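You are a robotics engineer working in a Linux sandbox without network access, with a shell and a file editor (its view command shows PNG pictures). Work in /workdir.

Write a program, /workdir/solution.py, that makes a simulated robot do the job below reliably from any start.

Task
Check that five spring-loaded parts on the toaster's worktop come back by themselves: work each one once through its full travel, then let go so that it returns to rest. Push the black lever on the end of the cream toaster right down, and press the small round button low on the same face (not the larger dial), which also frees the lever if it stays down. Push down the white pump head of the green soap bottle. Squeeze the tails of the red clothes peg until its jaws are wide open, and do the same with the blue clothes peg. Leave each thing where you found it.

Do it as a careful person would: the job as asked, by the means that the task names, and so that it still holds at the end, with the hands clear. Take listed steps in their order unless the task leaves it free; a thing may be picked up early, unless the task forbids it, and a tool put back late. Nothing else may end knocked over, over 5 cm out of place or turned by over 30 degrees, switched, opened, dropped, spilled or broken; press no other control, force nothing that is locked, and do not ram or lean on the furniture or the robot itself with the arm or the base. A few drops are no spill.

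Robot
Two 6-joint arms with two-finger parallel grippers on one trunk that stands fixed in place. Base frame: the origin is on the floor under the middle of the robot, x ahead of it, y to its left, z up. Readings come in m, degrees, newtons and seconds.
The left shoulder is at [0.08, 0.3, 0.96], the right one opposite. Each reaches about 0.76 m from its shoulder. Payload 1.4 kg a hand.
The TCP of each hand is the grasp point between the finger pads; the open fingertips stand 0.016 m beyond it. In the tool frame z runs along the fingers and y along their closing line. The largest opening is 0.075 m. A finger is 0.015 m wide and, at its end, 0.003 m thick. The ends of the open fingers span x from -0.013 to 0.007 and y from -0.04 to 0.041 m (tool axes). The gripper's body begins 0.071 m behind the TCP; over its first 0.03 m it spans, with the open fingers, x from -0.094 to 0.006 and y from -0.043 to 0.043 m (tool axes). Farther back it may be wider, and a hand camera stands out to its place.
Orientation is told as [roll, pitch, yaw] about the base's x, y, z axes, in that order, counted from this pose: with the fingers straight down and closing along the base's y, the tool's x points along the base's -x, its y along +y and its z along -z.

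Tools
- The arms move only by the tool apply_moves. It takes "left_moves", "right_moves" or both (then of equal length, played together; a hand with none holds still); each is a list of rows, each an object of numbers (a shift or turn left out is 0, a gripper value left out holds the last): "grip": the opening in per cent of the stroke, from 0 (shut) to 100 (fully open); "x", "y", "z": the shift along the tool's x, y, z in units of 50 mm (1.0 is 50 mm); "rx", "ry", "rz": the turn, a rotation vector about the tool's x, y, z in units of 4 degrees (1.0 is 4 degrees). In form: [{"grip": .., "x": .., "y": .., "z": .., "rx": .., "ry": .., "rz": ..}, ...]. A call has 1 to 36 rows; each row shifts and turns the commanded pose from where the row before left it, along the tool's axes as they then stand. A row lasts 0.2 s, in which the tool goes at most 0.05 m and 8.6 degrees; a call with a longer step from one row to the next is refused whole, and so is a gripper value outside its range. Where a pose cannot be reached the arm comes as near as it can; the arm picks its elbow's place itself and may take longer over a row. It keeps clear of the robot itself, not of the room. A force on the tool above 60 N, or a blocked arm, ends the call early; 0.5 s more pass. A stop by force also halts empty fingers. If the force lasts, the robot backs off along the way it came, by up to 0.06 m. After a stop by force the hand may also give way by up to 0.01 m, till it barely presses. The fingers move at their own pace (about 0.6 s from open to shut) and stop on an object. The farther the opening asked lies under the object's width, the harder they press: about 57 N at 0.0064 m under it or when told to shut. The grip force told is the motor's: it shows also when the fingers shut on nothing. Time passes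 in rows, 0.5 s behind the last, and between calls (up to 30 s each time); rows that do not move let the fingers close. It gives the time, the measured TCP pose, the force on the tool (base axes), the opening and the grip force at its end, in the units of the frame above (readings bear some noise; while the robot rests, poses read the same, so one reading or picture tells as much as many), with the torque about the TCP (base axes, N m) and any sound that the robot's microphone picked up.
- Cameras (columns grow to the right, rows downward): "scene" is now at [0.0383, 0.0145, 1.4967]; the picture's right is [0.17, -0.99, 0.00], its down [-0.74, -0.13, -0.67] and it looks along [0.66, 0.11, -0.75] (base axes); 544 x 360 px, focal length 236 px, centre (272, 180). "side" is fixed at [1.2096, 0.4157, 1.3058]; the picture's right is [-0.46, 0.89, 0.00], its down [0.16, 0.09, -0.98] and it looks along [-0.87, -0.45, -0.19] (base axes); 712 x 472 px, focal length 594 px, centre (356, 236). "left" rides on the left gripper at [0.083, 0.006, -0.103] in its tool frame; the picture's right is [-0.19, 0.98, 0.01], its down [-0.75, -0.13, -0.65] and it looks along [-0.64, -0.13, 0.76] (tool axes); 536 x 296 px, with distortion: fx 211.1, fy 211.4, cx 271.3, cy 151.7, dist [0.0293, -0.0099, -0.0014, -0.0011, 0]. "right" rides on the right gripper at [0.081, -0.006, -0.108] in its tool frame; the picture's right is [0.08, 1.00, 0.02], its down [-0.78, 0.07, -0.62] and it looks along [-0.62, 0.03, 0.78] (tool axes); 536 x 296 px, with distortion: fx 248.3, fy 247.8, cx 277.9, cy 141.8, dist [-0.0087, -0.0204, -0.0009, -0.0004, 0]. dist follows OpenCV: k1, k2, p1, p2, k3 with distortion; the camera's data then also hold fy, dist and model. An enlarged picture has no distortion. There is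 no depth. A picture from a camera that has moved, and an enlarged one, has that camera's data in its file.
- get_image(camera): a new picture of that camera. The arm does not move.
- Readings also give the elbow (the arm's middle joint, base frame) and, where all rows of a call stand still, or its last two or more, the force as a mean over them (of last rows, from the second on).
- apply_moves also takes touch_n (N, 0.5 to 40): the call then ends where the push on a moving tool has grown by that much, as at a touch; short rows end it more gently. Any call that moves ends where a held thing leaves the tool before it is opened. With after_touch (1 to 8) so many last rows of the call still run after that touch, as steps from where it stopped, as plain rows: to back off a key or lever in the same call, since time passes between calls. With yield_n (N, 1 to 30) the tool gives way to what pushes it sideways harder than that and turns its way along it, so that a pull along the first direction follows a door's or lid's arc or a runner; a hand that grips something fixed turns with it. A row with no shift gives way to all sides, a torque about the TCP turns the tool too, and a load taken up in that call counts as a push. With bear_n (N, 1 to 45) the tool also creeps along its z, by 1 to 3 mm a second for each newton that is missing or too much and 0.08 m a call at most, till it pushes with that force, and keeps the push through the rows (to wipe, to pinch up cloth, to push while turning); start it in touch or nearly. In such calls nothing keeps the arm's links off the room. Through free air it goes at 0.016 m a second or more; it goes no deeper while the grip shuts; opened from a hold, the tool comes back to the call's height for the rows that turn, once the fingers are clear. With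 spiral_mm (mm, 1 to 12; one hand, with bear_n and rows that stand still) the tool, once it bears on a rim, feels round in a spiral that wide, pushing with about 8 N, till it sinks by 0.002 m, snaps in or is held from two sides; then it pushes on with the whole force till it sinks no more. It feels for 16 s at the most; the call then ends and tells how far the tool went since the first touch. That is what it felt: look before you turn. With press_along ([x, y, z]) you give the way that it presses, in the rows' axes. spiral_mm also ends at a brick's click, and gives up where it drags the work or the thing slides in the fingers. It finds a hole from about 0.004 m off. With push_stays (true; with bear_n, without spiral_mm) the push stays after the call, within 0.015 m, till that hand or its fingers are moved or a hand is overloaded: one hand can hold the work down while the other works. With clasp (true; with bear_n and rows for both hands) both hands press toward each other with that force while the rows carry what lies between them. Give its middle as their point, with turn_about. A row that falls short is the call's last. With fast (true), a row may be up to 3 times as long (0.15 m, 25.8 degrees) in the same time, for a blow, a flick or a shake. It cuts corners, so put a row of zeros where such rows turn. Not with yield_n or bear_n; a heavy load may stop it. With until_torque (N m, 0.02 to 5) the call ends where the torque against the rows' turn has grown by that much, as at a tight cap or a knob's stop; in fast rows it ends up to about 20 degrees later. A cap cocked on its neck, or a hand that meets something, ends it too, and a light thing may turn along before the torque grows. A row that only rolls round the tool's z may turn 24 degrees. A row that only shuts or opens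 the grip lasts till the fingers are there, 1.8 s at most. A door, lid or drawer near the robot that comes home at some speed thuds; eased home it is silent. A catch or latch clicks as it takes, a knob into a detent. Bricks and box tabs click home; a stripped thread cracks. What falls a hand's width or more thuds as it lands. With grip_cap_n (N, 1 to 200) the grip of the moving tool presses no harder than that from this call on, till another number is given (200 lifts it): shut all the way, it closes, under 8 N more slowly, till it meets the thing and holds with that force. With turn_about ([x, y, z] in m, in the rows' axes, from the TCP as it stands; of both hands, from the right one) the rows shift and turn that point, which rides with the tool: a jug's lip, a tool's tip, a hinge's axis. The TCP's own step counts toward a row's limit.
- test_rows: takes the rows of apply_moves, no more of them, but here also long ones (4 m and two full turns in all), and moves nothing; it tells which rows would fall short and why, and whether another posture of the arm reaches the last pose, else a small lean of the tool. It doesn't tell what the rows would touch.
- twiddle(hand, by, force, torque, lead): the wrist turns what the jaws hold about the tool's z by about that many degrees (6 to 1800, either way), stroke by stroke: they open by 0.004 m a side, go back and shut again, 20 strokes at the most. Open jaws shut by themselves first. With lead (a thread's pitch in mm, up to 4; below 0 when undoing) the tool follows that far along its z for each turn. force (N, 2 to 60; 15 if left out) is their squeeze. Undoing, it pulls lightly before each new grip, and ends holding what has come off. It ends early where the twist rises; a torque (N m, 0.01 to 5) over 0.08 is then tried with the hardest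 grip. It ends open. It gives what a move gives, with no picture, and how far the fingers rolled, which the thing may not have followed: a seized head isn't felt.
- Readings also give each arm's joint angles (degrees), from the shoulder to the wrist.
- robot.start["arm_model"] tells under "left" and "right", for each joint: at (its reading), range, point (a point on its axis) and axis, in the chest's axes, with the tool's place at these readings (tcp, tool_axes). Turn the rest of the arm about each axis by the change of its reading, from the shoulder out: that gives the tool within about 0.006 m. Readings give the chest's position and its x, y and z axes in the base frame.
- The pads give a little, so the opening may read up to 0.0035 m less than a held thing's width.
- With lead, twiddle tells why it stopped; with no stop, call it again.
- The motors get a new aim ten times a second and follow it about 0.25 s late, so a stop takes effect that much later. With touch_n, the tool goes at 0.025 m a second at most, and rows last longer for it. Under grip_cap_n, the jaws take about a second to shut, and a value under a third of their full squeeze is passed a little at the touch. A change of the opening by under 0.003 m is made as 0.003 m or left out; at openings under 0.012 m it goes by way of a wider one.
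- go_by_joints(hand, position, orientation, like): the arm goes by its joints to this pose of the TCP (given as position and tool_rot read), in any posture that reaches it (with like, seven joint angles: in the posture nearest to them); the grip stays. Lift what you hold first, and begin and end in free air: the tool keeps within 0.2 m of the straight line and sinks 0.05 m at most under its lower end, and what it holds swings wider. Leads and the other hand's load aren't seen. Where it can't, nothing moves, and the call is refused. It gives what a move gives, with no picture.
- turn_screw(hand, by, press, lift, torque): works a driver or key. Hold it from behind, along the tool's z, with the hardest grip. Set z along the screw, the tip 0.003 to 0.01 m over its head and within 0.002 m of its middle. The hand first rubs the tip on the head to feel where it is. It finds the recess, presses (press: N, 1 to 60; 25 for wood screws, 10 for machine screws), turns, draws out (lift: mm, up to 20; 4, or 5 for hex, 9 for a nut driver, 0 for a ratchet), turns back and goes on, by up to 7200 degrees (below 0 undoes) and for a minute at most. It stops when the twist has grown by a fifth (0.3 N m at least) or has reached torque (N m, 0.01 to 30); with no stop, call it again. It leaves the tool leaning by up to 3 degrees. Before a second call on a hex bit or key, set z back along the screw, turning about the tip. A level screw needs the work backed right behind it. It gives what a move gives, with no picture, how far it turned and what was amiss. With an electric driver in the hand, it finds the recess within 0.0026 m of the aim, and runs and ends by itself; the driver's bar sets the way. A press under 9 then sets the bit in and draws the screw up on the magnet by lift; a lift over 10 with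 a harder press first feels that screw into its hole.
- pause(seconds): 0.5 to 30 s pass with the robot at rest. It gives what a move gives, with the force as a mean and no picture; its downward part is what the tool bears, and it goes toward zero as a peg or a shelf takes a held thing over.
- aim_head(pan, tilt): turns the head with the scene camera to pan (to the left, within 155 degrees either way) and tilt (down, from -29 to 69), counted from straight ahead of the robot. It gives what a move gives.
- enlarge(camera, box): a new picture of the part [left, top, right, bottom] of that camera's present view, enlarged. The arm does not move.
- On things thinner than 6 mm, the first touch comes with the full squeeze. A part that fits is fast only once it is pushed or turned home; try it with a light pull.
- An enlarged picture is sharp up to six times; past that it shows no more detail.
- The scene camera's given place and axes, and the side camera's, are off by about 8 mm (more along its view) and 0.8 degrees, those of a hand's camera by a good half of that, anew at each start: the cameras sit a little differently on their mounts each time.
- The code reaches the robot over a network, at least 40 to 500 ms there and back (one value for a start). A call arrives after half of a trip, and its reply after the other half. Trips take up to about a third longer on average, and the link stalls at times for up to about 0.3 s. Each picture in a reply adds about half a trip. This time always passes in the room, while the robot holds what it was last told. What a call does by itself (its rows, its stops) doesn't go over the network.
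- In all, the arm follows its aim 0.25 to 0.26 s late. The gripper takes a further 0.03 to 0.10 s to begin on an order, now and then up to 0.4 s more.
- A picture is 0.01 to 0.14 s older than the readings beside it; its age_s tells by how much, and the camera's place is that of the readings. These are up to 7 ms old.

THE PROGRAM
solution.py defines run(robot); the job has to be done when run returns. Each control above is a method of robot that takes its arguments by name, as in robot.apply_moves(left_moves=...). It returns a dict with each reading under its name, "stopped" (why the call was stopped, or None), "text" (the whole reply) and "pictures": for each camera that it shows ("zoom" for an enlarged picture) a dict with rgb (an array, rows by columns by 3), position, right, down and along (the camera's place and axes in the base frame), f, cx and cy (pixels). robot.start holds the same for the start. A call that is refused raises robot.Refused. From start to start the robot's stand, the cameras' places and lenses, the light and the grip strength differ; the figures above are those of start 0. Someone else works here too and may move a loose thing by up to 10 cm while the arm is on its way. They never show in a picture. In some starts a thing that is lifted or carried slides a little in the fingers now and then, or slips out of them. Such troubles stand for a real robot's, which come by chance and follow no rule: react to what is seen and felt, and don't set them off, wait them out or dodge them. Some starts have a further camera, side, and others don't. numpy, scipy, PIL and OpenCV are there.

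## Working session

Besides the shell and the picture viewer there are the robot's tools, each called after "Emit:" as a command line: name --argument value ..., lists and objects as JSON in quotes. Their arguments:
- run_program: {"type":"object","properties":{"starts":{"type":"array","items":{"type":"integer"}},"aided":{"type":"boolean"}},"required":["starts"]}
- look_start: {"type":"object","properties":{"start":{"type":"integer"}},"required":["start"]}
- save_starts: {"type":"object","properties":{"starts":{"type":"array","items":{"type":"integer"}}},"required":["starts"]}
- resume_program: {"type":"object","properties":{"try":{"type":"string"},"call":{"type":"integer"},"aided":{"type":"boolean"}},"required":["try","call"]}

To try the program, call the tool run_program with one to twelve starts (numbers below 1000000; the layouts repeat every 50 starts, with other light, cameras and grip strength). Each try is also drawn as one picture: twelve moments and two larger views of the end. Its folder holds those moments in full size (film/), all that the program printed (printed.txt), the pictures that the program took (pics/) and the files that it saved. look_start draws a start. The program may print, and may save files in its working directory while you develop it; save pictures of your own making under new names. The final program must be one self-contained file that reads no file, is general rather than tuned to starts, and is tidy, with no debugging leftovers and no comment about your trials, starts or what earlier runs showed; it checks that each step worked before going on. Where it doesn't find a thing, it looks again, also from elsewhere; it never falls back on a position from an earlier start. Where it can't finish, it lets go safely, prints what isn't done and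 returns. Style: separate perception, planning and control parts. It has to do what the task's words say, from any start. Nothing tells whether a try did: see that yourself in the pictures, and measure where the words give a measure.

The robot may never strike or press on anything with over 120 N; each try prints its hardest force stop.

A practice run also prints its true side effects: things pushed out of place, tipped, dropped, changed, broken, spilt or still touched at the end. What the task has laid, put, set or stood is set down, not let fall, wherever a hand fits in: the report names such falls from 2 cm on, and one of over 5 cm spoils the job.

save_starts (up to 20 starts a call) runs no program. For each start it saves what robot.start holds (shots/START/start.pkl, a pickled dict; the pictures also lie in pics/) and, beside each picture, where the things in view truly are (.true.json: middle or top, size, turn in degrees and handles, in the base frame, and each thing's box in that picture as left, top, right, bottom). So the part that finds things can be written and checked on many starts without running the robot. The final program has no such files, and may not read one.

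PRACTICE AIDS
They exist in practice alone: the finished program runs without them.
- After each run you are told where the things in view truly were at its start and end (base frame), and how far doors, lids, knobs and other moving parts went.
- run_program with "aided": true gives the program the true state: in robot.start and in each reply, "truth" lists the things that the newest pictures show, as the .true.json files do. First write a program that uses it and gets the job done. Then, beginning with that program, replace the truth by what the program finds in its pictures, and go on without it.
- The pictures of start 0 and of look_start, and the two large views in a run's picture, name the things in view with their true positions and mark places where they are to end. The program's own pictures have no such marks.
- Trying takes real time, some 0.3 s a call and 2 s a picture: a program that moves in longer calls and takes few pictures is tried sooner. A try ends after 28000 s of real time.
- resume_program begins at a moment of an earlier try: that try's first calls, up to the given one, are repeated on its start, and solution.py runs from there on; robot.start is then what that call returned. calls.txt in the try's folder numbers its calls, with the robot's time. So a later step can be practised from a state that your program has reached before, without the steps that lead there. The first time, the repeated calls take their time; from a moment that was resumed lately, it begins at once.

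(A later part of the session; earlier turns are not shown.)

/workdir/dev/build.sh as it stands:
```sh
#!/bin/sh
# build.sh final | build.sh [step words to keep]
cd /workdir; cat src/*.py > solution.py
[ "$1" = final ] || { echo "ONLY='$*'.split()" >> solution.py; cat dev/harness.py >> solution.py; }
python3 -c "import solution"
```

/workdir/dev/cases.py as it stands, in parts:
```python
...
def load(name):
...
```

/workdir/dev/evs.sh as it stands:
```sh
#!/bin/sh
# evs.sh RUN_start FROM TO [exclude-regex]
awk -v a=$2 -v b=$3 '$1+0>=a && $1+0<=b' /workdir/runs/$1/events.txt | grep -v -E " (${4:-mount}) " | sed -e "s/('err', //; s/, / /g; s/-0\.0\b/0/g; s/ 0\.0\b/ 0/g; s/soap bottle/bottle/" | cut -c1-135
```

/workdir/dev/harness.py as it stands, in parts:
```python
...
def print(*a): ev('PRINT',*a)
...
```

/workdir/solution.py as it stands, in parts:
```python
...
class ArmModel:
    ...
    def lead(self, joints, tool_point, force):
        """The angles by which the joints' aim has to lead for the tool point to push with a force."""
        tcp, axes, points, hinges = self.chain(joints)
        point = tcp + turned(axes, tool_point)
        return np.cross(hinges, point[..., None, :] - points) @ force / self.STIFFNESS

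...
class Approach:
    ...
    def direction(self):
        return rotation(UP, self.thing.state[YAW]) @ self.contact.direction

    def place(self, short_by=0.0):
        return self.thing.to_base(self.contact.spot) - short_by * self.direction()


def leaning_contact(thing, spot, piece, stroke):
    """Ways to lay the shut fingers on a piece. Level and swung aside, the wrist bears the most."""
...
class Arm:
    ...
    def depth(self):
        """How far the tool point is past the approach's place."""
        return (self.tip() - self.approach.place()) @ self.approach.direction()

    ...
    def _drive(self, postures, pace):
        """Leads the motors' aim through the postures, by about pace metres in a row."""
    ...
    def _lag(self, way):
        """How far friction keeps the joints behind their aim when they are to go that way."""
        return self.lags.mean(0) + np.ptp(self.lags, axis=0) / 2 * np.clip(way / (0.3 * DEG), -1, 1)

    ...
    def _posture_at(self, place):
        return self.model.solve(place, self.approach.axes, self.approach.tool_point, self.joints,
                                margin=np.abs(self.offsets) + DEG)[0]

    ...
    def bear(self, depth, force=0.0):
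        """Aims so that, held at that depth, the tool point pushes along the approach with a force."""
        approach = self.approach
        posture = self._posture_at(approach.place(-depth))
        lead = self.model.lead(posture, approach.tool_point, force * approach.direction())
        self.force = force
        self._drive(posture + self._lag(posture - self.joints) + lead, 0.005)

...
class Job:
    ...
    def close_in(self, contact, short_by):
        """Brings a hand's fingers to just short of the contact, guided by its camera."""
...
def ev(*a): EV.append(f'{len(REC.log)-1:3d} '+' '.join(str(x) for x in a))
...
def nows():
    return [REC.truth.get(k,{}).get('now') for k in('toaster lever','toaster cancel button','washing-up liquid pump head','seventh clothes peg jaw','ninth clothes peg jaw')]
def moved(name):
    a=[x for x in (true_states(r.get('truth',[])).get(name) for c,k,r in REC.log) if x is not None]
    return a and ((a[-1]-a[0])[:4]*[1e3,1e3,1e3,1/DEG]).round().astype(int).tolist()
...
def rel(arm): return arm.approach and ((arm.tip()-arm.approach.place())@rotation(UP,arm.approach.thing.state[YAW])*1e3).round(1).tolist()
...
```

View /workdir/runs/035_start10/film.png

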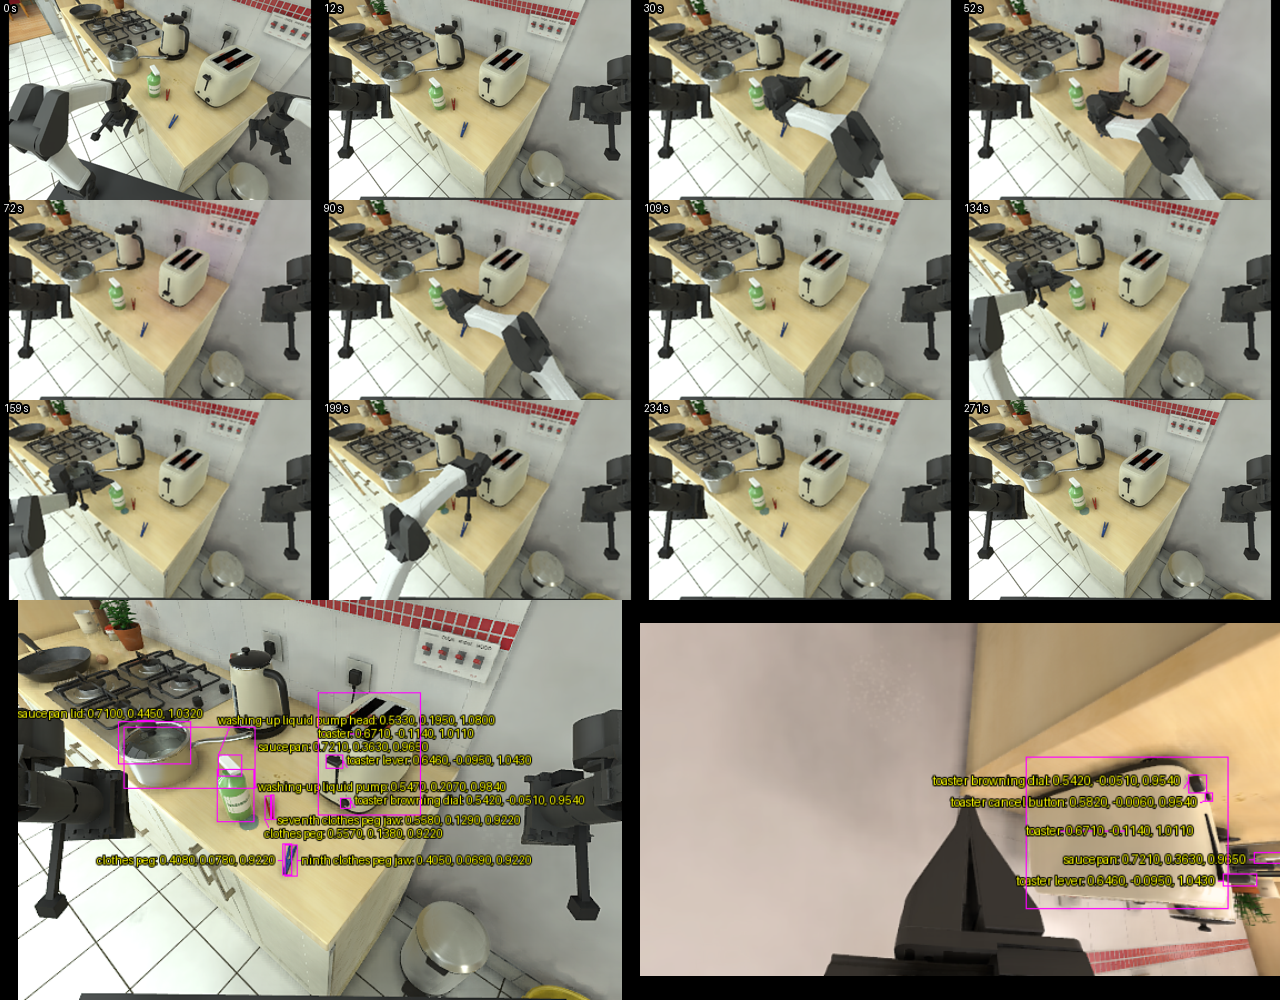

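```bash
cd /workdir && cat > dev/pumplog.py <<'EOF'
import pickle,glob,sys,numpy as np
for n in sys.argv[1:]:
  for d in sorted(glob.glob(f'runs/{n}_*')):
    try: log=pickle.load(open(d+'/log.pkl','rb'))
    except Exception: continue
    q=[]
    for e in log:
        r=e[2] if len(e)>2 else e[-1]
        for t in r.get('truth',[]) if isinstance(r,dict) else []:
            if t['name']=='washing-up liquid pump head' and (not q or q[-1]!=t['now']): q.append(t['now'])
    q=np.array(q)*1e3
    if len(q) and q.max()>0: print(d[5:],'down %.1f'%np.maximum(np.diff(q),0).sum(),' '.join('%g'%round(x,1) for x in q)[:150])
EOF
python3 dev/pumplog.py '0*'; python3 - <<'EOF'
import pickle
log=pickle.load(open('/workdir/runs/035_start10/log.pkl','rb'))
for i in (0,116,-1):
  for t in log[i][2]['truth']:
    if 'pump' in t['name'] or 'pud' in t['name'] or 'liq' in t['name']: print(i,t)
EOF
```

```text
009_start9 down 8.5 -0 1 2.2 4.1 4.9 6.5 8.5 0.3 -0
012_start5 down 48.0 -0 1.8 5.8 8.3 12 15.7 15.9 16 15.2 13.2 9 1.5 -0 2.2 5.8 8 12.3 15.1 16 11.8 6.3 1.9 -0 1.6 4.8 8.2 10.1 16 15.6 12.8 9.1 3.8 -0
012_start9 down 48.0 -0 0.1 1.1 2.3 3.8 4.6 6.5 7.8 9.1 10.2 12.9 14.8 16 -0 0.3 1.7 2.8 4 5.5 6.7 7.8 9.4 10.8 11.3 13.3 15.4 16 2.5 -0 0.4 1.5 2.4 3.6 5 6.1 7.7 9.4 10 1
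015_start0 down 9.2 -0 0.1 1.4 2.4 2.5 5 4.9 6.1 6.4 8.1 8.3 9.1 8.9 7.5 5 1.9 -0
015_start2 down 16.0 -0 3.2 6.7 9.3 12.9 15.1 16 14.3 10.1 4.8 0.9 -0
015_start3 down 16.0 -0 0.3 1.3 2.6 4.4 4.9 6.8 7.6 9.2 10.6 11.8 13.8 15.8 16 14.2 10.3 7.7 4.3 1.8 0
015_start6 down 16.6 -0 0.4 4.7 7.7 11.5 10.9 13.4 16 13.1 8.6 4 0.6 -0
015_start7 down 12.0 -0 0.4 1 2.7 3.7 5.2 6.1 7.4 8.9 10.3 10.5 12 8.9 6.6 3.8 1.3 -0
015_start8 down 16.2 -0 0.2 -0 4.6 8.5 14.3 16 15.5 12.9 6.5 1.9 -0
016_start8 down 16.0 -0 16 13.3 6.7 1.3 -0
017_start8 down 320.0 -0 16 7.6 -0 16 7.1 -0 16 6.5 -0 16 6.2 -0 16 6 -0 16 7.2 -0 16 7.8 -0 16 8.6 -0 16 6.7 -0 16 6.2 -0 16 7.7 -0 16 6.6 -0 16 8.2 -0 16 7.7 -0 16 6.5 -0
018_start0 down 2.4 8.9 9.9 11.3 -0
019_start0 down 27.9 -0 1.3 2.5 3.4 4.8 5.9 7.5 8.7 9.5 11.7 11.6 8.8 6.3 3.3 0.7 -0 1.2 1.8 4 4.7 5.6 7.2 7.5 8.8 9.7 9.5 11.5 12.5 13.4 14.5 15.8 16 15.6 14.5 13.3 12.8 
019_start10 down 12.8 -0 0.2 0.5 1.9 3.6 5 6.2 7.3 8.8 10 10.8 11.2 12.8 10.7 7.6 4.5 2.8 0
019_start13 down 16.0 -0 0.6 1.3 2.7 3.8 5 5.8 7.1 8 9.9 11.4 12.7 14.5 16 12.7 9.2 7 3.7 1.4 -0
019_start7 down 16.4 -0 1.2 2.7 3.9 5.2 6.3 7.4 9.3 9.9 11.1 11.8 13.8 14.1 13.7 13.8 14 15.6 16 15.8 15.3 15 14.8 14.7 10.7 7.7 4.7 1.2 0
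023_start0 down 16.1 -0 0.4 1.2 2 3.7 5 5.8 7.4 8.2 9.5 9.7 11.5 11.4 12.1 13.3 15.3 15.9 16 15.2 13.6 12.5 12.4 8.8 5.9 2.3 -0
023_start13 down 16.0 -0 0.6 2.2 3.5 4.9 5.6 7.1 8.3 9.9 11.7 13.5 15.1 16 13 9.1 5.8 2.3 -0
023_start3 down 16.0 -0 0.1 1.7 2.5 3.8 5.4 6.6 7.6 9.3 10.1 12.2 13.9 16 13.9 9.9 6.7 3 -0
030_start1 down 16.0 -0 1.7 3.3 6.3 9.3 11.4 13.3 15.9 16 14.3 10.6 5.4 1.7 -0
030_start2 down 16.0 -0 1.8 2 6.6 9.5 13.8 16 11 6.1 -0
030_start4 down 16.0 -0 1 2.4 2.8 4.4 5.9 6.4 7.4 9.1 10.1 11.4 12.4 14.7 16 13.9 9.3 6.4 2.7 -0
030_start5 down 16.0 -0 0.3 1.2 5.5 6.1 9.5 13.7 16 12.5 5 -0
030_start6 down 16.0 -0 0.2 2.8 6.1 8.8 11.6 15.4 16 11.9 5.8 0.4 -0
030_start7 down 16.1 -0 0.1 1.4 3.1 3.9 4.8 5.8 7.5 8.3 9.7 10.2 11.5 13.8 13.9 13.8 13.9 14.7 15.4 16 15.6 14.9 14.1 13.9 10.1 7 3.3 0.5 -0
035_start10 down 16.0 -0 1.5 2.7 3.5 5 6.2 7.6 8.7 9.9 12 14.3 16 15.8 11.3 8.6 4.2 1.6 -0
035_start11 down 16.0 -0 1.7 4.5 7.3 9.4 10.4 12.9 15.2 15.3 16 15.7 10.5 5.9 0.1 -0
035_start12 down 16.1 -0 0.1 -0 0.4 2.1 3.4 5.1 6.7 7.9 8 9.5 11.2 12.3 13.7 15.1 16 13.1 9.3 4.1 1.8 -0
035_start14 down 16.0 -0 0.6 2.5 4.3 5.9 6.8 9.2 10 11.9 13.5 15.4 16 15.3 11.2 6.9 2.3 -0
035_start15 down 16.0 -0 0.7 0.9 2.2 3.3 4.5 6.3 7.4 9.1 10.3 10.6 13 14.9 16 14.3 10.7 7.4 3.8 0.5 -0
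035_start3 down 16.0 -0 2.1 2.9 3.9 6.2 7 8.3 9.4 10.2 12.7 14.6 16 15.4 11.1 7.7 3.4 1 -0
035_start8 down 16.3 -0 4.5 4.2 8.7 13.6 16 11 7.8 0.8 -0
035_start9 down 16.0 -0 0.2 0.8 2.3 3.9 4.8 5.8 7.2 8.7 9.6 11.8 13.6 15.2 16 15.2 11.7 7.7 4.3 1 -0
0 {'name': 'washing-up liquid pump head', 'centre': [0.533, 0.195, 1.08], 'handles': [[0.546, 0.207, 1.086]], 'moves': 'slides', 'axis': [0.0, 0.0, -1.0], 'now': -0.0, 'shut_open': [0.0, 0.016]}
0 {'name': 'washing-up liquid pump', 'centre': [0.546, 0.207, 0.984], 'size': [0.064, 0.064, 0.135], 'yaw': -50.0, 'tilt': 0, 'foot_top_z': [0.916, 1.051]}
116 {'name': 'washing-up liquid pump head', 'centre': [0.533, 0.195, 1.064], 'handles': [[0.547, 0.207, 1.07]], 'moves': 'slides', 'axis': [0.0, 0.0, -1.0], 'now': 0.016, 'shut_open': [0.0, 0.016]}
116 {'name': 'washing-up liquid pump', 'centre': [0.547, 0.207, 0.984], 'size': [0.064, 0.064, 0.135], 'yaw': -50.0, 'tilt': 0, 'foot_top_z': [0.916, 1.051]}
-1 {'name': 'washing-up liquid pump head', 'centre': [0.533, 0.195, 1.08], 'handles': [[0.547, 0.207, 1.086]], 'moves': 'slides', 'axis': [0.0, 0.0, -1.0], 'now': -0.0, 'shut_open': [0.0, 0.016]}
-1 {'name': 'washing-up liquid pump', 'centre': [0.547, 0.207, 0.984], 'size': [0.064, 0.064, 0.135], 'yaw': -50.0, 'tilt': 0, 'foot_top_z': [0.916, 1.051]}
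```

```bash
cd /workdir && ls; ls tmp | head -50; tail -32 runs/017_start8/solution.py; cat runs/017_start8/printed.txt | tail -5; grep -ril "spill" --include=*.txt --include=*.md --include=*.json . | head
```

```text
dev
pics
runs
shots
solution.py
src
src_v1
src_v2
src_v3
src_v4
src_v5
src_v6
start0
tmp
a.png
b.png
b1.py
b2.py
bik.py
blk.py
blk2.py
both.py
both6.py
dr.py
e.py
e1.py
e2.py
e3.py
e4.py
e5.py
e6.py
e7.py
e8.py
guard.py
h.py
h1.txt
label.py
lay.py
lst.py
m0.png
m1.png
mont.py
o1
o2
oor.py
ortho2.py
p13.py
pl.txt
rect.py
rp.py
show.py
strong.py
sz.py
t.py
t1.py
t2.py
tn.py
tt.py
        ev('END t',REC.last['time_s'],'cpu',round(_time.process_time()))
        pickle.dump(REC.log,open('log.pkl','wb')); pickle.dump((FITS,DRIVES,LOOKS),open('fits.pkl','wb')); open('events.txt','w').write('\n'.join(EV)+'\n')

def restore(robot,d,idx):
    """Job as it stood right after the look at call idx of run d."""
    global REC
    log=pickle.load(open(f'/workdir/runs/{d}/log.pkl','rb')); F,D,L=pickle.load(open(f'/workdir/runs/{d}/fits.pkl','rb'))
    REC=Rec(robot); REC.start=log[0][2]; J=Job(REC)
    for a in J.arms:
        dd=[x for x in D if x[1]==a.side and x[0]<=idx][-1]; a._read([r for c,k,r in log[:idx+1] if 'left_position' in r][-1]); a.lags=dd[5]; a.aim=a.rest; a.raised=a.resting=a.mount_checked=True
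        a.model.mount=([l[6] for l in L if l[1]==a.side]+[a.model.mount])[0]
    l=[l for l in L if l[0]==idx][0]; arm=[a for a in J.arms if a.side==l[1]][0]; arm.resting=False; arm.aim=[x for x in D if x[1]==arm.side and x[0]<=idx][-1][3]
    S={}
    for c,k,r in log[:idx+1]: S.update(true_states(r.get('truth',[])))
    th=[t for t in J.worktop.things if t.name==l[2]][0]; x=F[idx][0][4]
    for t in J.worktop.things: t.state=S[t.name].copy(); t.state[:3]+=x[:3]-S[th.name][:3]
    J.worktop.height=J.worktop.toaster.state[2]
    th.state,arm.offsets=x[:6],x[6:]
    arm.approach=Approach(leaning_contact(th),arm.model.pose(arm.joints)[1],l[10],np.array([0,0,.06]))
    return J,arm,th
def wrapped(f):
    def run(robot):
        try: f(robot)
        except Exception: ev(traceback.format_exc())
        pickle.dump(REC.log,open('log.pkl','wb')); pickle.dump((FITS,DRIVES,LOOKS),open('fits.pkl','wb')); open('events.txt','w').write('\n'.join(EV)+'\n')
    return run
@wrapped
def run(robot):
    J,arm,th=restore(robot,'015_start8',96)
    for k in range(20):
        arm.bear(0.017,10); arm.bear(0.008,4); arm.bear(-0.008,0)
    arm.let_go()
```

```bash
cd /workdir && sh dev/evs.sh 035_start3 54 68 "mount|head" | cut -c1-120; sh dev/evs.sh 035_start3 126 135 "mount|head"| cut -c1-120; sh dev/evs.sh 035_start12 83 93 "mount|head"| cut -c1-120; sh dev/build.sh pump && cat > dev/x2.py <<'EOF'

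_pd=Job.push_down
def pd(s,t):
    _pd(s,t)
    arm=s.arms_out[0]; F=arm.force
    for k in range(9):
        while arm.force > 0: arm.bear(arm.depth(), max(0.75 * arm.force - 3, 0))
        arm.bear(arm.depth()-0.003)
        arm.bear(0.016,F)
Job.push_down=pd
EOF
cat dev/x2.py >> solution.py
```

```text
 54 go right miss [-0.6 -1.5 -0.3] rel [-5.2 -1.4 -0.3]
 55 look toaster [0.96] [-1.6 0.2 -4.9 -0.2 0 0.6]) off [0 0.8 0.5 -1.6 -0.3 -1.3] rel [-5.1 -1.3 0.9] trav 0.076
 56 bear 0 rel [-0.2 -1.4 -0.8] F [-5.7 -3.0 0.7] [0.0754 0 0 0 0] [0 0 0 0]
 57 bear 1.5 rel [-0.1 -1.4 0.1] F [-2.1 0.5 -0.6] [0.0754 0 0 0 0] [0 0 0 0]
 58 bear 3.0 rel [0.7 -1.8 0] F [-3.4 1.9 0.8] [0.0754 0 0 0 0] [0 0 0 0]
 59 bear 4.5 rel [0.7 -1.8 0.1] F [-3.0 5.2 0.5] [0.0754 0 0 0 0] [0 0 0 0]
 60 bear 6.0 rel [1.5 -2.2 0.1] F [-5.4 4.8 -0.5] [0.0754 0 0 0 0] [0 0 0 0]
 61 bear 7.5 rel [2.4 -2.4 0.3] F [-5.1 7.5 0.4] [0.0754 0.0002 0 0 0] [0 0 0 0]
 62 bear 9.0 rel [3.1 -2.7 -0.3] F [-9.3 5.4 -0.2] [0.0754 0.0004 0 0 0] [0 0 0 0]
 63 HEARD/STOP pop None
 63 bear 10.5 rel [3.3 -2.7 -0.3] F [-9.1 6.6 -1.5] [0 0.0005 0 0 0] [0 0 0 0]
 64 bear 12.0 rel [4.0 -2.6 -0.3] F [-7.9 10.4 -0.4] [0 0.0007 0 0 0] [0 0 0 0]
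 65 HEARD/STOP click None
 65 bear 13.5 rel [4.8 -3.3 -0.6] F [-10.9 9.4 -0.3] [0 0.0009 0 0 0] [0 0 0 0]
 66 bear 15.0 rel [6.3 -2.6 -0.3] F [-11.4 11.1 -1.0] [0 0.001 0 0 0] [1 0 0 0]
 67 bear 16.5 rel [10.7 -1.0 -0.1] F [-8.2 13.0 -0.1] [0 0.001 0 0 0] [5 -2 0 -1]
 68 bear 18.0 rel [61.1 -32.3 2.3] F [-2.6 0 -0.1] [0 0 0 0 0] [18 -67 0 5]
 68 DID press_button toaster None [('r' 18.0 0 [61.1 -32.3 2.3])] [0 0 0 0 0]
 68 PRINT toaster button: the fingers slipped off the button
126 bear 9.0 rel [3.7 -0.3 0.6] F [-10.2 6.7 0] [0 0.0003 0 0 0] [32 -53 0 1]
127 bear 10.5 rel [5.3 -1.2 0.5] F [-10.8 7.6 0.8] [0 0.0005 0 0 0] [33 -53 0 1]
128 HEARD/STOP click None
128 bear 12.0 rel [6.1 -1.0 0.3] F [-14.7 7.3 1.0] [0 0.0009 0 0 0] [33 -54 0 1]
129 bear 13.5 rel [7.2 -1.0 0.5] F [-12.6 11.3 1.0] [0 0.0011 0 0 0] [33 -54 0 1]
130 bear 15.0 rel [8.5 -1.1 1.2] F [-15.2 10.8 0.9] [0 0.0013 0 0 0] [33 -54 0 1]
131 bear 16.5 rel [9.9 -1.2 1.5] F [-12.9 12.2 0.8] [0 0.0014 0 0 0] [34 -54 0 1]
132 bear 18.0 rel [10.7 -1.2 0.3] F [-15.3 12.7 0.6] [0 0.0017 0 0 0] [36 -52 0 0]
133 bear 19.5 rel [11.6 -1.6 0.3] F [-16.2 15.0 0] [0 0.0018 0 0 0] [36 -52 0 0]
134 bear 21.0 rel [11.7 -1.3 1.1] F [-18.2 15.3 1.1] [0 0.002 0 0 0] [36 -52 0 0]
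135 bear 22.5 rel [13.2 -1.2 1.2] F [-18.0 16.3 -0.1] [0 0.002 0 0 0] [37 -53 0 0]
135 DID press_button toaster None [('r' 22.5 0 [13.2 -1.2 1.2])] [0 0.002 0 0 0]
 83 bear 3.0 rel [3.8 -1.2 1.9] F [-5.0 0.1 -0.7] [0.0754 0 0 0 0] [0 0 0 0]
 84 bear 4.5 rel [4.6 -1.3 2.0] F [-4.0 2.9 0.8] [0.0754 0.0001 0 0 0] [0 0 0 0]
 85 bear 6.0 rel [5.6 -1.7 1.9] F [-6.5 3.2 0.8] [0.0754 0.0004 0 0 0] [0 0 0 0]
 86 HEARD/STOP pop None
 86 bear 7.5 rel [6.6 -1.7 2.1] F [-7.0 5.0 1.2] [0 0.0007 0 0 0] [0 0 0 0]
 87 HEARD/STOP click None
 87 bear 9.0 rel [7.5 -2.5 1.6] F [-8.3 5.7 1.8] [0 0.001 0 0 0] [0 0 0 0]
 88 bear 10.5 rel [8.4 -2.6 2.2] F [-10.8 6.3 0.4] [0 0.0014 0 0 0] [0 0 0 0]
 89 bear 12.0 rel [9.5 -3.0 2.3] F [-16.0 2.4 -1.6] [0 0.0018 0 0 0] [0 0 0 0]
 90 bear 13.5 rel [10.3 -3.2 2.1] F [-14.8 6.0 1.1] [0 0.002 0 0 0] [0 0 0 0]
 91 bear 15.0 rel [12.2 -2.7 2.4] F [-14.9 8.1 0.9] [0 0.002 0 0 0] [3 2 0 -1]
 92 bear 16.5 rel [15.7 -1.2 2.1] F [-14.4 7.9 0.7] [0 0.002 0 0 0] [5 0 0 -1]
 93 bear 18.0 rel [24.2 0.5 1.0] F [-10.8 9.3 0.3] [0 0.002 0 0 0] [12 -4 0 -2]
 93 DID press_button toaster None [('r' 18.0 0 [24.2 0.5 1.0])] [0 0.002 0 0 0]
```

Emit:
run_program --starts '[8,58,5,55]' --aided true

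```text
start 8: the program ran to its end; ended at 179 s after 90 calls; force stops 0; side effects: spilled 30 ml or g; something was spilt; picture: runs/036_start8/film.png
truly, at the start (base frame, m): toaster lever middle [0.688, -0.265, 1.03], slid to -0.0 (shut 0.0, open 0.076); washing-up liquid pump head middle [0.63, 0.065, 1.068], slid to -0.0 (shut 0.0, open 0.016); seventh clothes peg jaw middle [0.569, -0.004, 0.909], turned to -0.0 degrees (shut 0.0, open 16.0); ninth clothes peg jaw middle [0.478, -0.149, 0.909], turned to -0.0 degrees (shut 0.0, open 16.0); clothes peg middle [0.485, -0.146, 0.909], turned 33.0 degrees; toaster browning dial middle [0.595, -0.2, 0.942], turned to 100.0 degrees (shut 0.0, open 250.0); washing-up liquid pump middle [0.635, 0.082, 0.971], turned -17.0 degrees; toaster middle [0.708, -0.289, 0.999], turned -140.0 degrees
truly, at the end (base frame, m): toaster lever middle [0.688, -0.265, 1.03], slid to -0.0 (shut 0.0, open 0.076); toaster cancel button middle [0.644, -0.164, 0.942], slid to -0.0 (shut 0.0, open 0.002); washing-up liquid pump head middle [0.629, 0.065, 1.068], slid to -0.0 (shut 0.0, open 0.016); seventh clothes peg jaw middle [0.569, -0.004, 0.909], turned to -0.0 degrees (shut 0.0, open 16.0); ninth clothes peg jaw middle [0.478, -0.149, 0.909], turned to -0.0 degrees (shut 0.0, open 16.0); clothes peg middle [0.485, -0.146, 0.909], turned 33.0 degrees; toaster browning dial middle [0.595, -0.2, 0.942], turned to 100.0 degrees (shut 0.0, open 250.0); toaster middle [0.708, -0.289, 0.999], turned -140.0 degrees; washing-up liquid pump middle [0.634, 0.083, 0.971], turned -15.0 degrees; hood isolator switch middle [0.714, -0.515, 1.2], turned to 0.0 degrees (shut 0.0, open 50.0); fridge isolator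 switch middle [0.745, -0.49, 1.2], turned to 0.0 degrees (shut 0.0, open 50.0); clothes peg middle [0.577, -0.007, 0.909], turned -12.0 degrees
truly, parts that move: toaster lever slides from 0 (shut) to 76 (open) mm: -0 at the start, -0 to -0 on the way, -0 at the end; washing-up liquid pump head slides from 0 (shut) to 16 (open) mm: -0 at the start, -0 to 16 on the way, -0 at the end; seventh clothes peg jaw turns from 0 (shut) to 16 (open) degrees: -0 at the start, -0 to -0 on the way, -0 at the end; ninth clothes peg jaw turns from 0 (shut) to 16 (open) degrees: -0 at the start, -0 to -0 on the way, -0 at the end; toaster browning dial turns from 0 (shut) to 250 (open) degrees: 100 at the start, 100 to 100 on the way, 100 at the end; hood isolator switch turns from 0 (shut) to 50 (open) degrees: 0 at the start, 0 to 0 on the way, 0 at the end; fridge isolator switch turns from 0 (shut) to 50 (open) degrees: 0 at the start, 0 to 0 on the way, 0 at the end; toaster cancel button slides from 0 (shut) to 2 (open) mm: -0 at the start, -0 to -0 on the way, -0 at the end

start 58: the program ran to its end; ended at 261 s after 104 calls; force stops 0; side effects: spilled 31 ml or g; something was spilt; picture: runs/036_start58/film.png
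truly, at the start (base frame, m): toaster lever middle [0.688, -0.265, 1.03], slid to -0.0 (shut 0.0, open 0.076); toaster cancel button middle [0.644, -0.164, 0.942], slid to -0.0 (shut 0.0, open 0.002); washing-up liquid pump head middle [0.63, 0.065, 1.068], slid to -0.0 (shut 0.0, open 0.016); seventh clothes peg jaw middle [0.569, -0.004, 0.909], turned to -0.0 degrees (shut 0.0, open 16.0); ninth clothes peg jaw middle [0.478, -0.149, 0.909], turned to -0.0 degrees (shut 0.0, open 16.0); clothes peg middle [0.485, -0.146, 0.909], turned 33.0 degrees; toaster browning dial middle [0.595, -0.2, 0.942], turned to 100.0 degrees (shut 0.0, open 250.0); washing-up liquid pump middle [0.635, 0.082, 0.971], turned -17.0 degrees; clothes peg middle [0.577, -0.007, 0.909], turned -12.0 degrees; toaster middle [0.708, -0.289, 0.999], turned -140.0 degrees
truly, at the end (base frame, m): toaster lever middle [0.688, -0.265, 1.03], slid to -0.0 (shut 0.0, open 0.076); toaster cancel button middle [0.644, -0.164, 0.942], slid to -0.0 (shut 0.0, open 0.002); washing-up liquid pump head middle [0.63, 0.065, 1.068], slid to -0.0 (shut 0.0, open 0.016); seventh clothes peg jaw middle [0.569, -0.004, 0.909], turned to -0.0 degrees (shut 0.0, open 16.0); ninth clothes peg jaw middle [0.478, -0.149, 0.909], turned to -0.0 degrees (shut 0.0, open 16.0); clothes peg middle [0.485, -0.146, 0.909], turned 33.0 degrees; toaster browning dial middle [0.595, -0.2, 0.942], turned to 100.0 degrees (shut 0.0, open 250.0); toaster middle [0.708, -0.289, 0.999], turned -140.0 degrees; washing-up liquid pump middle [0.634, 0.082, 0.971], turned -16.0 degrees; hood isolator switch middle [0.714, -0.515, 1.2], turned to 0.0 degrees (shut 0.0, open 50.0); fridge isolator switch middle [0.745, -0.49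, 1.2], turned to 0.0 degrees (shut 0.0, open 50.0); clothes peg middle [0.577, -0.007, 0.909], turned -12.0 degrees
truly, parts that move: toaster lever slides from 0 (shut) to 76 (open) mm: -0 at the start, -0 to -0 on the way, -0 at the end; toaster cancel button slides from 0 (shut) to 2 (open) mm: -0 at the start, -0 to -0 on the way, -0 at the end; washing-up liquid pump head slides from 0 (shut) to 16 (open) mm: -0 at the start, -0 to 16 on the way, -0 at the end; seventh clothes peg jaw turns from 0 (shut) to 16 (open) degrees: -0 at the start, -0 to -0 on the way, -0 at the end; ninth clothes peg jaw turns from 0 (shut) to 16 (open) degrees: -0 at the start, -0 to -0 on the way, -0 at the end; toaster browning dial turns from 0 (shut) to 250 (open) degrees: 100 at the start, 100 to 100 on the way, 100 at the end; hood isolator switch turns from 0 (shut) to 50 (open) degrees: 0 at the start, 0 to 0 on the way, 0 at the end; fridge isolator switch turns from 0 (shut) to 50 (open) degrees: 0 at the start, 0 to 0 on the way, 0 at the end

start 5: the program ran to its end; ended at 237 s after 96 calls; force stops 0; side effects: spilled 33 ml or g; something was spilt; picture: runs/036_start5/film.png
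truly, at the start (base frame, m): toaster lever middle [0.703, -0.239, 1.045], slid to -0.0 (shut 0.0, open 0.076); toaster cancel button middle [0.661, -0.138, 0.956], slid to -0.0 (shut 0.0, open 0.002); washing-up liquid pump head middle [0.671, 0.048, 1.082], slid to -0.0 (shut 0.0, open 0.016); seventh clothes peg jaw middle [0.573, 0.001, 0.923], turned to -0.0 degrees (shut 0.0, open 16.0); ninth clothes peg jaw middle [0.513, -0.049, 0.923], turned to -0.0 degrees (shut 0.0, open 16.0); toaster browning dial middle [0.612, -0.172, 0.956], turned to 100.0 degrees (shut 0.0, open 250.0); clothes peg middle [0.521, -0.048, 0.923], turned 13.0 degrees; toaster middle [0.723, -0.264, 1.013], turned -141.0 degrees; clothes peg middle [0.581, 0.005, 0.923], turned 37.0 degrees; washing-up liquid pump middle [0.684, 0.06, 0.986], turned -48.0 degrees
truly, at the end (base frame, m): toaster lever middle [0.703, -0.239, 1.045], slid to -0.0 (shut 0.0, open 0.076); toaster cancel button middle [0.661, -0.138, 0.956], slid to -0.0 (shut 0.0, open 0.002); washing-up liquid pump head middle [0.671, 0.049, 1.082], slid to -0.0 (shut 0.0, open 0.016); seventh clothes peg jaw middle [0.573, 0.001, 0.923], turned to -0.0 degrees (shut 0.0, open 16.0); ninth clothes peg jaw middle [0.513, -0.049, 0.923], turned to -0.0 degrees (shut 0.0, open 16.0); toaster browning dial middle [0.612, -0.172, 0.956], turned to 100.0 degrees (shut 0.0, open 250.0); clothes peg middle [0.521, -0.048, 0.923], turned 13.0 degrees; toaster middle [0.723, -0.264, 1.013], turned -141.0 degrees; hood isolator switch middle [0.724, -0.49, 1.214], turned to 0.0 degrees (shut 0.0, open 50.0); clothes peg middle [0.581, 0.005, 0.923], turned 37.0 degrees; washing-up liquid pump middle [0.684, 0.061, 0.986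], turned -48.0 degrees; fridge isolator switch middle [0.756, -0.465, 1.214], turned to 0.0 degrees (shut 0.0, open 50.0)
truly, parts that move: toaster lever slides from 0 (shut) to 76 (open) mm: -0 at the start, -0 to -0 on the way, -0 at the end; toaster cancel button slides from 0 (shut) to 2 (open) mm: -0 at the start, -0 to -0 on the way, -0 at the end; washing-up liquid pump head slides from 0 (shut) to 16 (open) mm: -0 at the start, -0 to 16 on the way, -0 at the end; seventh clothes peg jaw turns from 0 (shut) to 16 (open) degrees: -0 at the start, -0 to -0 on the way, -0 at the end; ninth clothes peg jaw turns from 0 (shut) to 16 (open) degrees: -0 at the start, -0 to -0 on the way, -0 at the end; toaster browning dial turns from 0 (shut) to 250 (open) degrees: 100 at the start, 100 to 100 on the way, 100 at the end; hood isolator switch turns from 0 (shut) to 50 (open) degrees: 0 at the start, 0 to 0 on the way, 0 at the end; fridge isolator switch turns from 0 (shut) to 50 (open) degrees: 0 at the start, 0 to 0 on the way, 0 at the end

start 55: the program ran to its end; ended at 229 s after 93 calls; force stops 0; side effects: spilled 30 ml or g; something was spilt; picture: runs/036_start55/film.png
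truly, at the start (base frame, m): toaster lever middle [0.703, -0.239, 1.045], slid to -0.0 (shut 0.0, open 0.076); toaster cancel button middle [0.661, -0.138, 0.956], slid to -0.0 (shut 0.0, open 0.002); washing-up liquid pump head middle [0.671, 0.048, 1.082], slid to -0.0 (shut 0.0, open 0.016); seventh clothes peg jaw middle [0.573, 0.001, 0.923], turned to -0.0 degrees (shut 0.0, open 16.0); ninth clothes peg jaw middle [0.513, -0.049, 0.923], turned to -0.0 degrees (shut 0.0, open 16.0); toaster browning dial middle [0.612, -0.172, 0.956], turned to 100.0 degrees (shut 0.0, open 250.0); clothes peg middle [0.521, -0.048, 0.923], turned 13.0 degrees; toaster middle [0.723, -0.264, 1.013], turned -141.0 degrees; clothes peg middle [0.581, 0.005, 0.923], turned 37.0 degrees; washing-up liquid pump middle [0.684, 0.06, 0.986], turned -48.0 degrees
truly, at the end (base frame, m): toaster lever middle [0.703, -0.239, 1.045], slid to -0.0 (shut 0.0, open 0.076); toaster cancel button middle [0.661, -0.138, 0.956], slid to -0.0 (shut 0.0, open 0.002); washing-up liquid pump head middle [0.671, 0.05, 1.082], slid to -0.0 (shut 0.0, open 0.016); seventh clothes peg jaw middle [0.573, 0.001, 0.923], turned to -0.0 degrees (shut 0.0, open 16.0); ninth clothes peg jaw middle [0.513, -0.049, 0.923], turned to -0.0 degrees (shut 0.0, open 16.0); toaster browning dial middle [0.612, -0.172, 0.956], turned to 100.0 degrees (shut 0.0, open 250.0); clothes peg middle [0.521, -0.048, 0.923], turned 13.0 degrees; toaster middle [0.723, -0.264, 1.013], turned -141.0 degrees; hood isolator switch middle [0.724, -0.49, 1.214], turned to 0.0 degrees (shut 0.0, open 50.0); clothes peg middle [0.581, 0.005, 0.923], turned 37.0 degrees; washing-up liquid pump middle [0.685, 0.061, 0.986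], turned -50.0 degrees; fridge isolator switch middle [0.756, -0.465, 1.214], turned to 0.0 degrees (shut 0.0, open 50.0)
truly, parts that move: toaster lever slides from 0 (shut) to 76 (open) mm: -0 at the start, -0 to -0 on the way, -0 at the end; toaster cancel button slides from 0 (shut) to 2 (open) mm: -0 at the start, -0 to -0 on the way, -0 at the end; washing-up liquid pump head slides from 0 (shut) to 16 (open) mm: -0 at the start, -0 to 16 on the way, -0 at the end; seventh clothes peg jaw turns from 0 (shut) to 16 (open) degrees: -0 at the start, -0 to -0 on the way, -0 at the end; ninth clothes peg jaw turns from 0 (shut) to 16 (open) degrees: -0 at the start, -0 to -0 on the way, -0 at the end; toaster browning dial turns from 0 (shut) to 250 (open) degrees: 100 at the start, 100 to 100 on the way, 100 at the end; hood isolator switch turns from 0 (shut) to 50 (open) degrees: 0 at the start, 0 to 0 on the way, 0 at the end; fridge isolator switch turns from 0 (shut) to 50 (open) degrees: 0 at the start, 0 to 0 on the way, 0 at the end
```

```bash
cd /workdir && python3 dev/pumplog.py 036
```

```text
036_start5 down 160.0 -0 0.5 5.4 6.8 8.9 11.3 16 12.4 2.6 -0 16 13.4 5 -0 16 13.1 5.8 -0 16 12.7 3 -0 16 12.6 3.6 -0 16 14.7 3.9 -0 16 12.1 3.3 -0 16 14 3.2 -0 16 13.6 3.7 
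036_start55 down 160.0 -0 0.1 5.2 6.9 11.7 15.7 16 13.9 3 -0 16 14.6 3.2 -0 16 14 2.6 -0 16 14.1 2.6 -0 16 14.7 3.2 -0 16 14.8 1.7 -0 16 14.4 2.4 -0 16 13.8 1.7 -0 16 13.5 1
036_start58 down 160.2 -0 0.9 4.5 4.3 8.3 11.7 11.8 15.3 16 11.4 3.6 -0 16 11.8 4.3 -0 16 11.8 3 -0 16 10.2 3.6 -0 16 11.7 3.6 -0 16 10.8 2.7 -0 16 11.4 4.9 -0 16 12.8 4.2 -
036_start8 down 159.9 -0 1.2 4.7 10.7 14.2 16 15.9 5.2 -0 16 6.2 1.1 -0 16 4.1 -0 16 6 -0 16 7.8 0 16 8.3 2.1 0.1 16 14.9 7.6 -0 16 5.9 -0 16 15.7 6 1 -0 16 11.4 6.5 -0
```

```bash
cd /workdir
sh dev/build.sh pump && cat > dev/x2.py <<'EOF'

import os
def ramp(arm,depth,force,pace):
    a=arm.approach; p=arm._posture_at(a.place(-depth)); lead=arm.model.lead(p,a.tool_point,force*a.direction()); arm.force=force
    arm._drive(p+arm._lag(p-arm.joints)+lead,pace); ev('bear ramp',force,len(REC.log[-1][1][arm.side+'_moves']),'rel',rel(arm),nows(),moved('soap bottle'))
def pd(s,t):
    cwd=os.getcwd(); ev('PRINT',cwd)
    n=int(cwd.split('start')[-1]) if 'start' in cwd else 0
    F,pace={8:(12,.002),58:(18,.002),5:(16,.002),55:(16,.02),2:(18,.0002),1:(24,.003)}.get(n,(20,.002))
    arm = s.close_in(leaning_contact(t, t.SPOTS[0], t.PART, t.STROKE), 0.008)
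    arm.bear(-0.002)
    ramp(arm,0.016+0.0004*F,F,pace)
    ramp(arm,-0.006,0,max(pace,.003))
Job.push_down=pd
EOF
cat dev/x2.py >> solution.py
```

```text
(no output)
```

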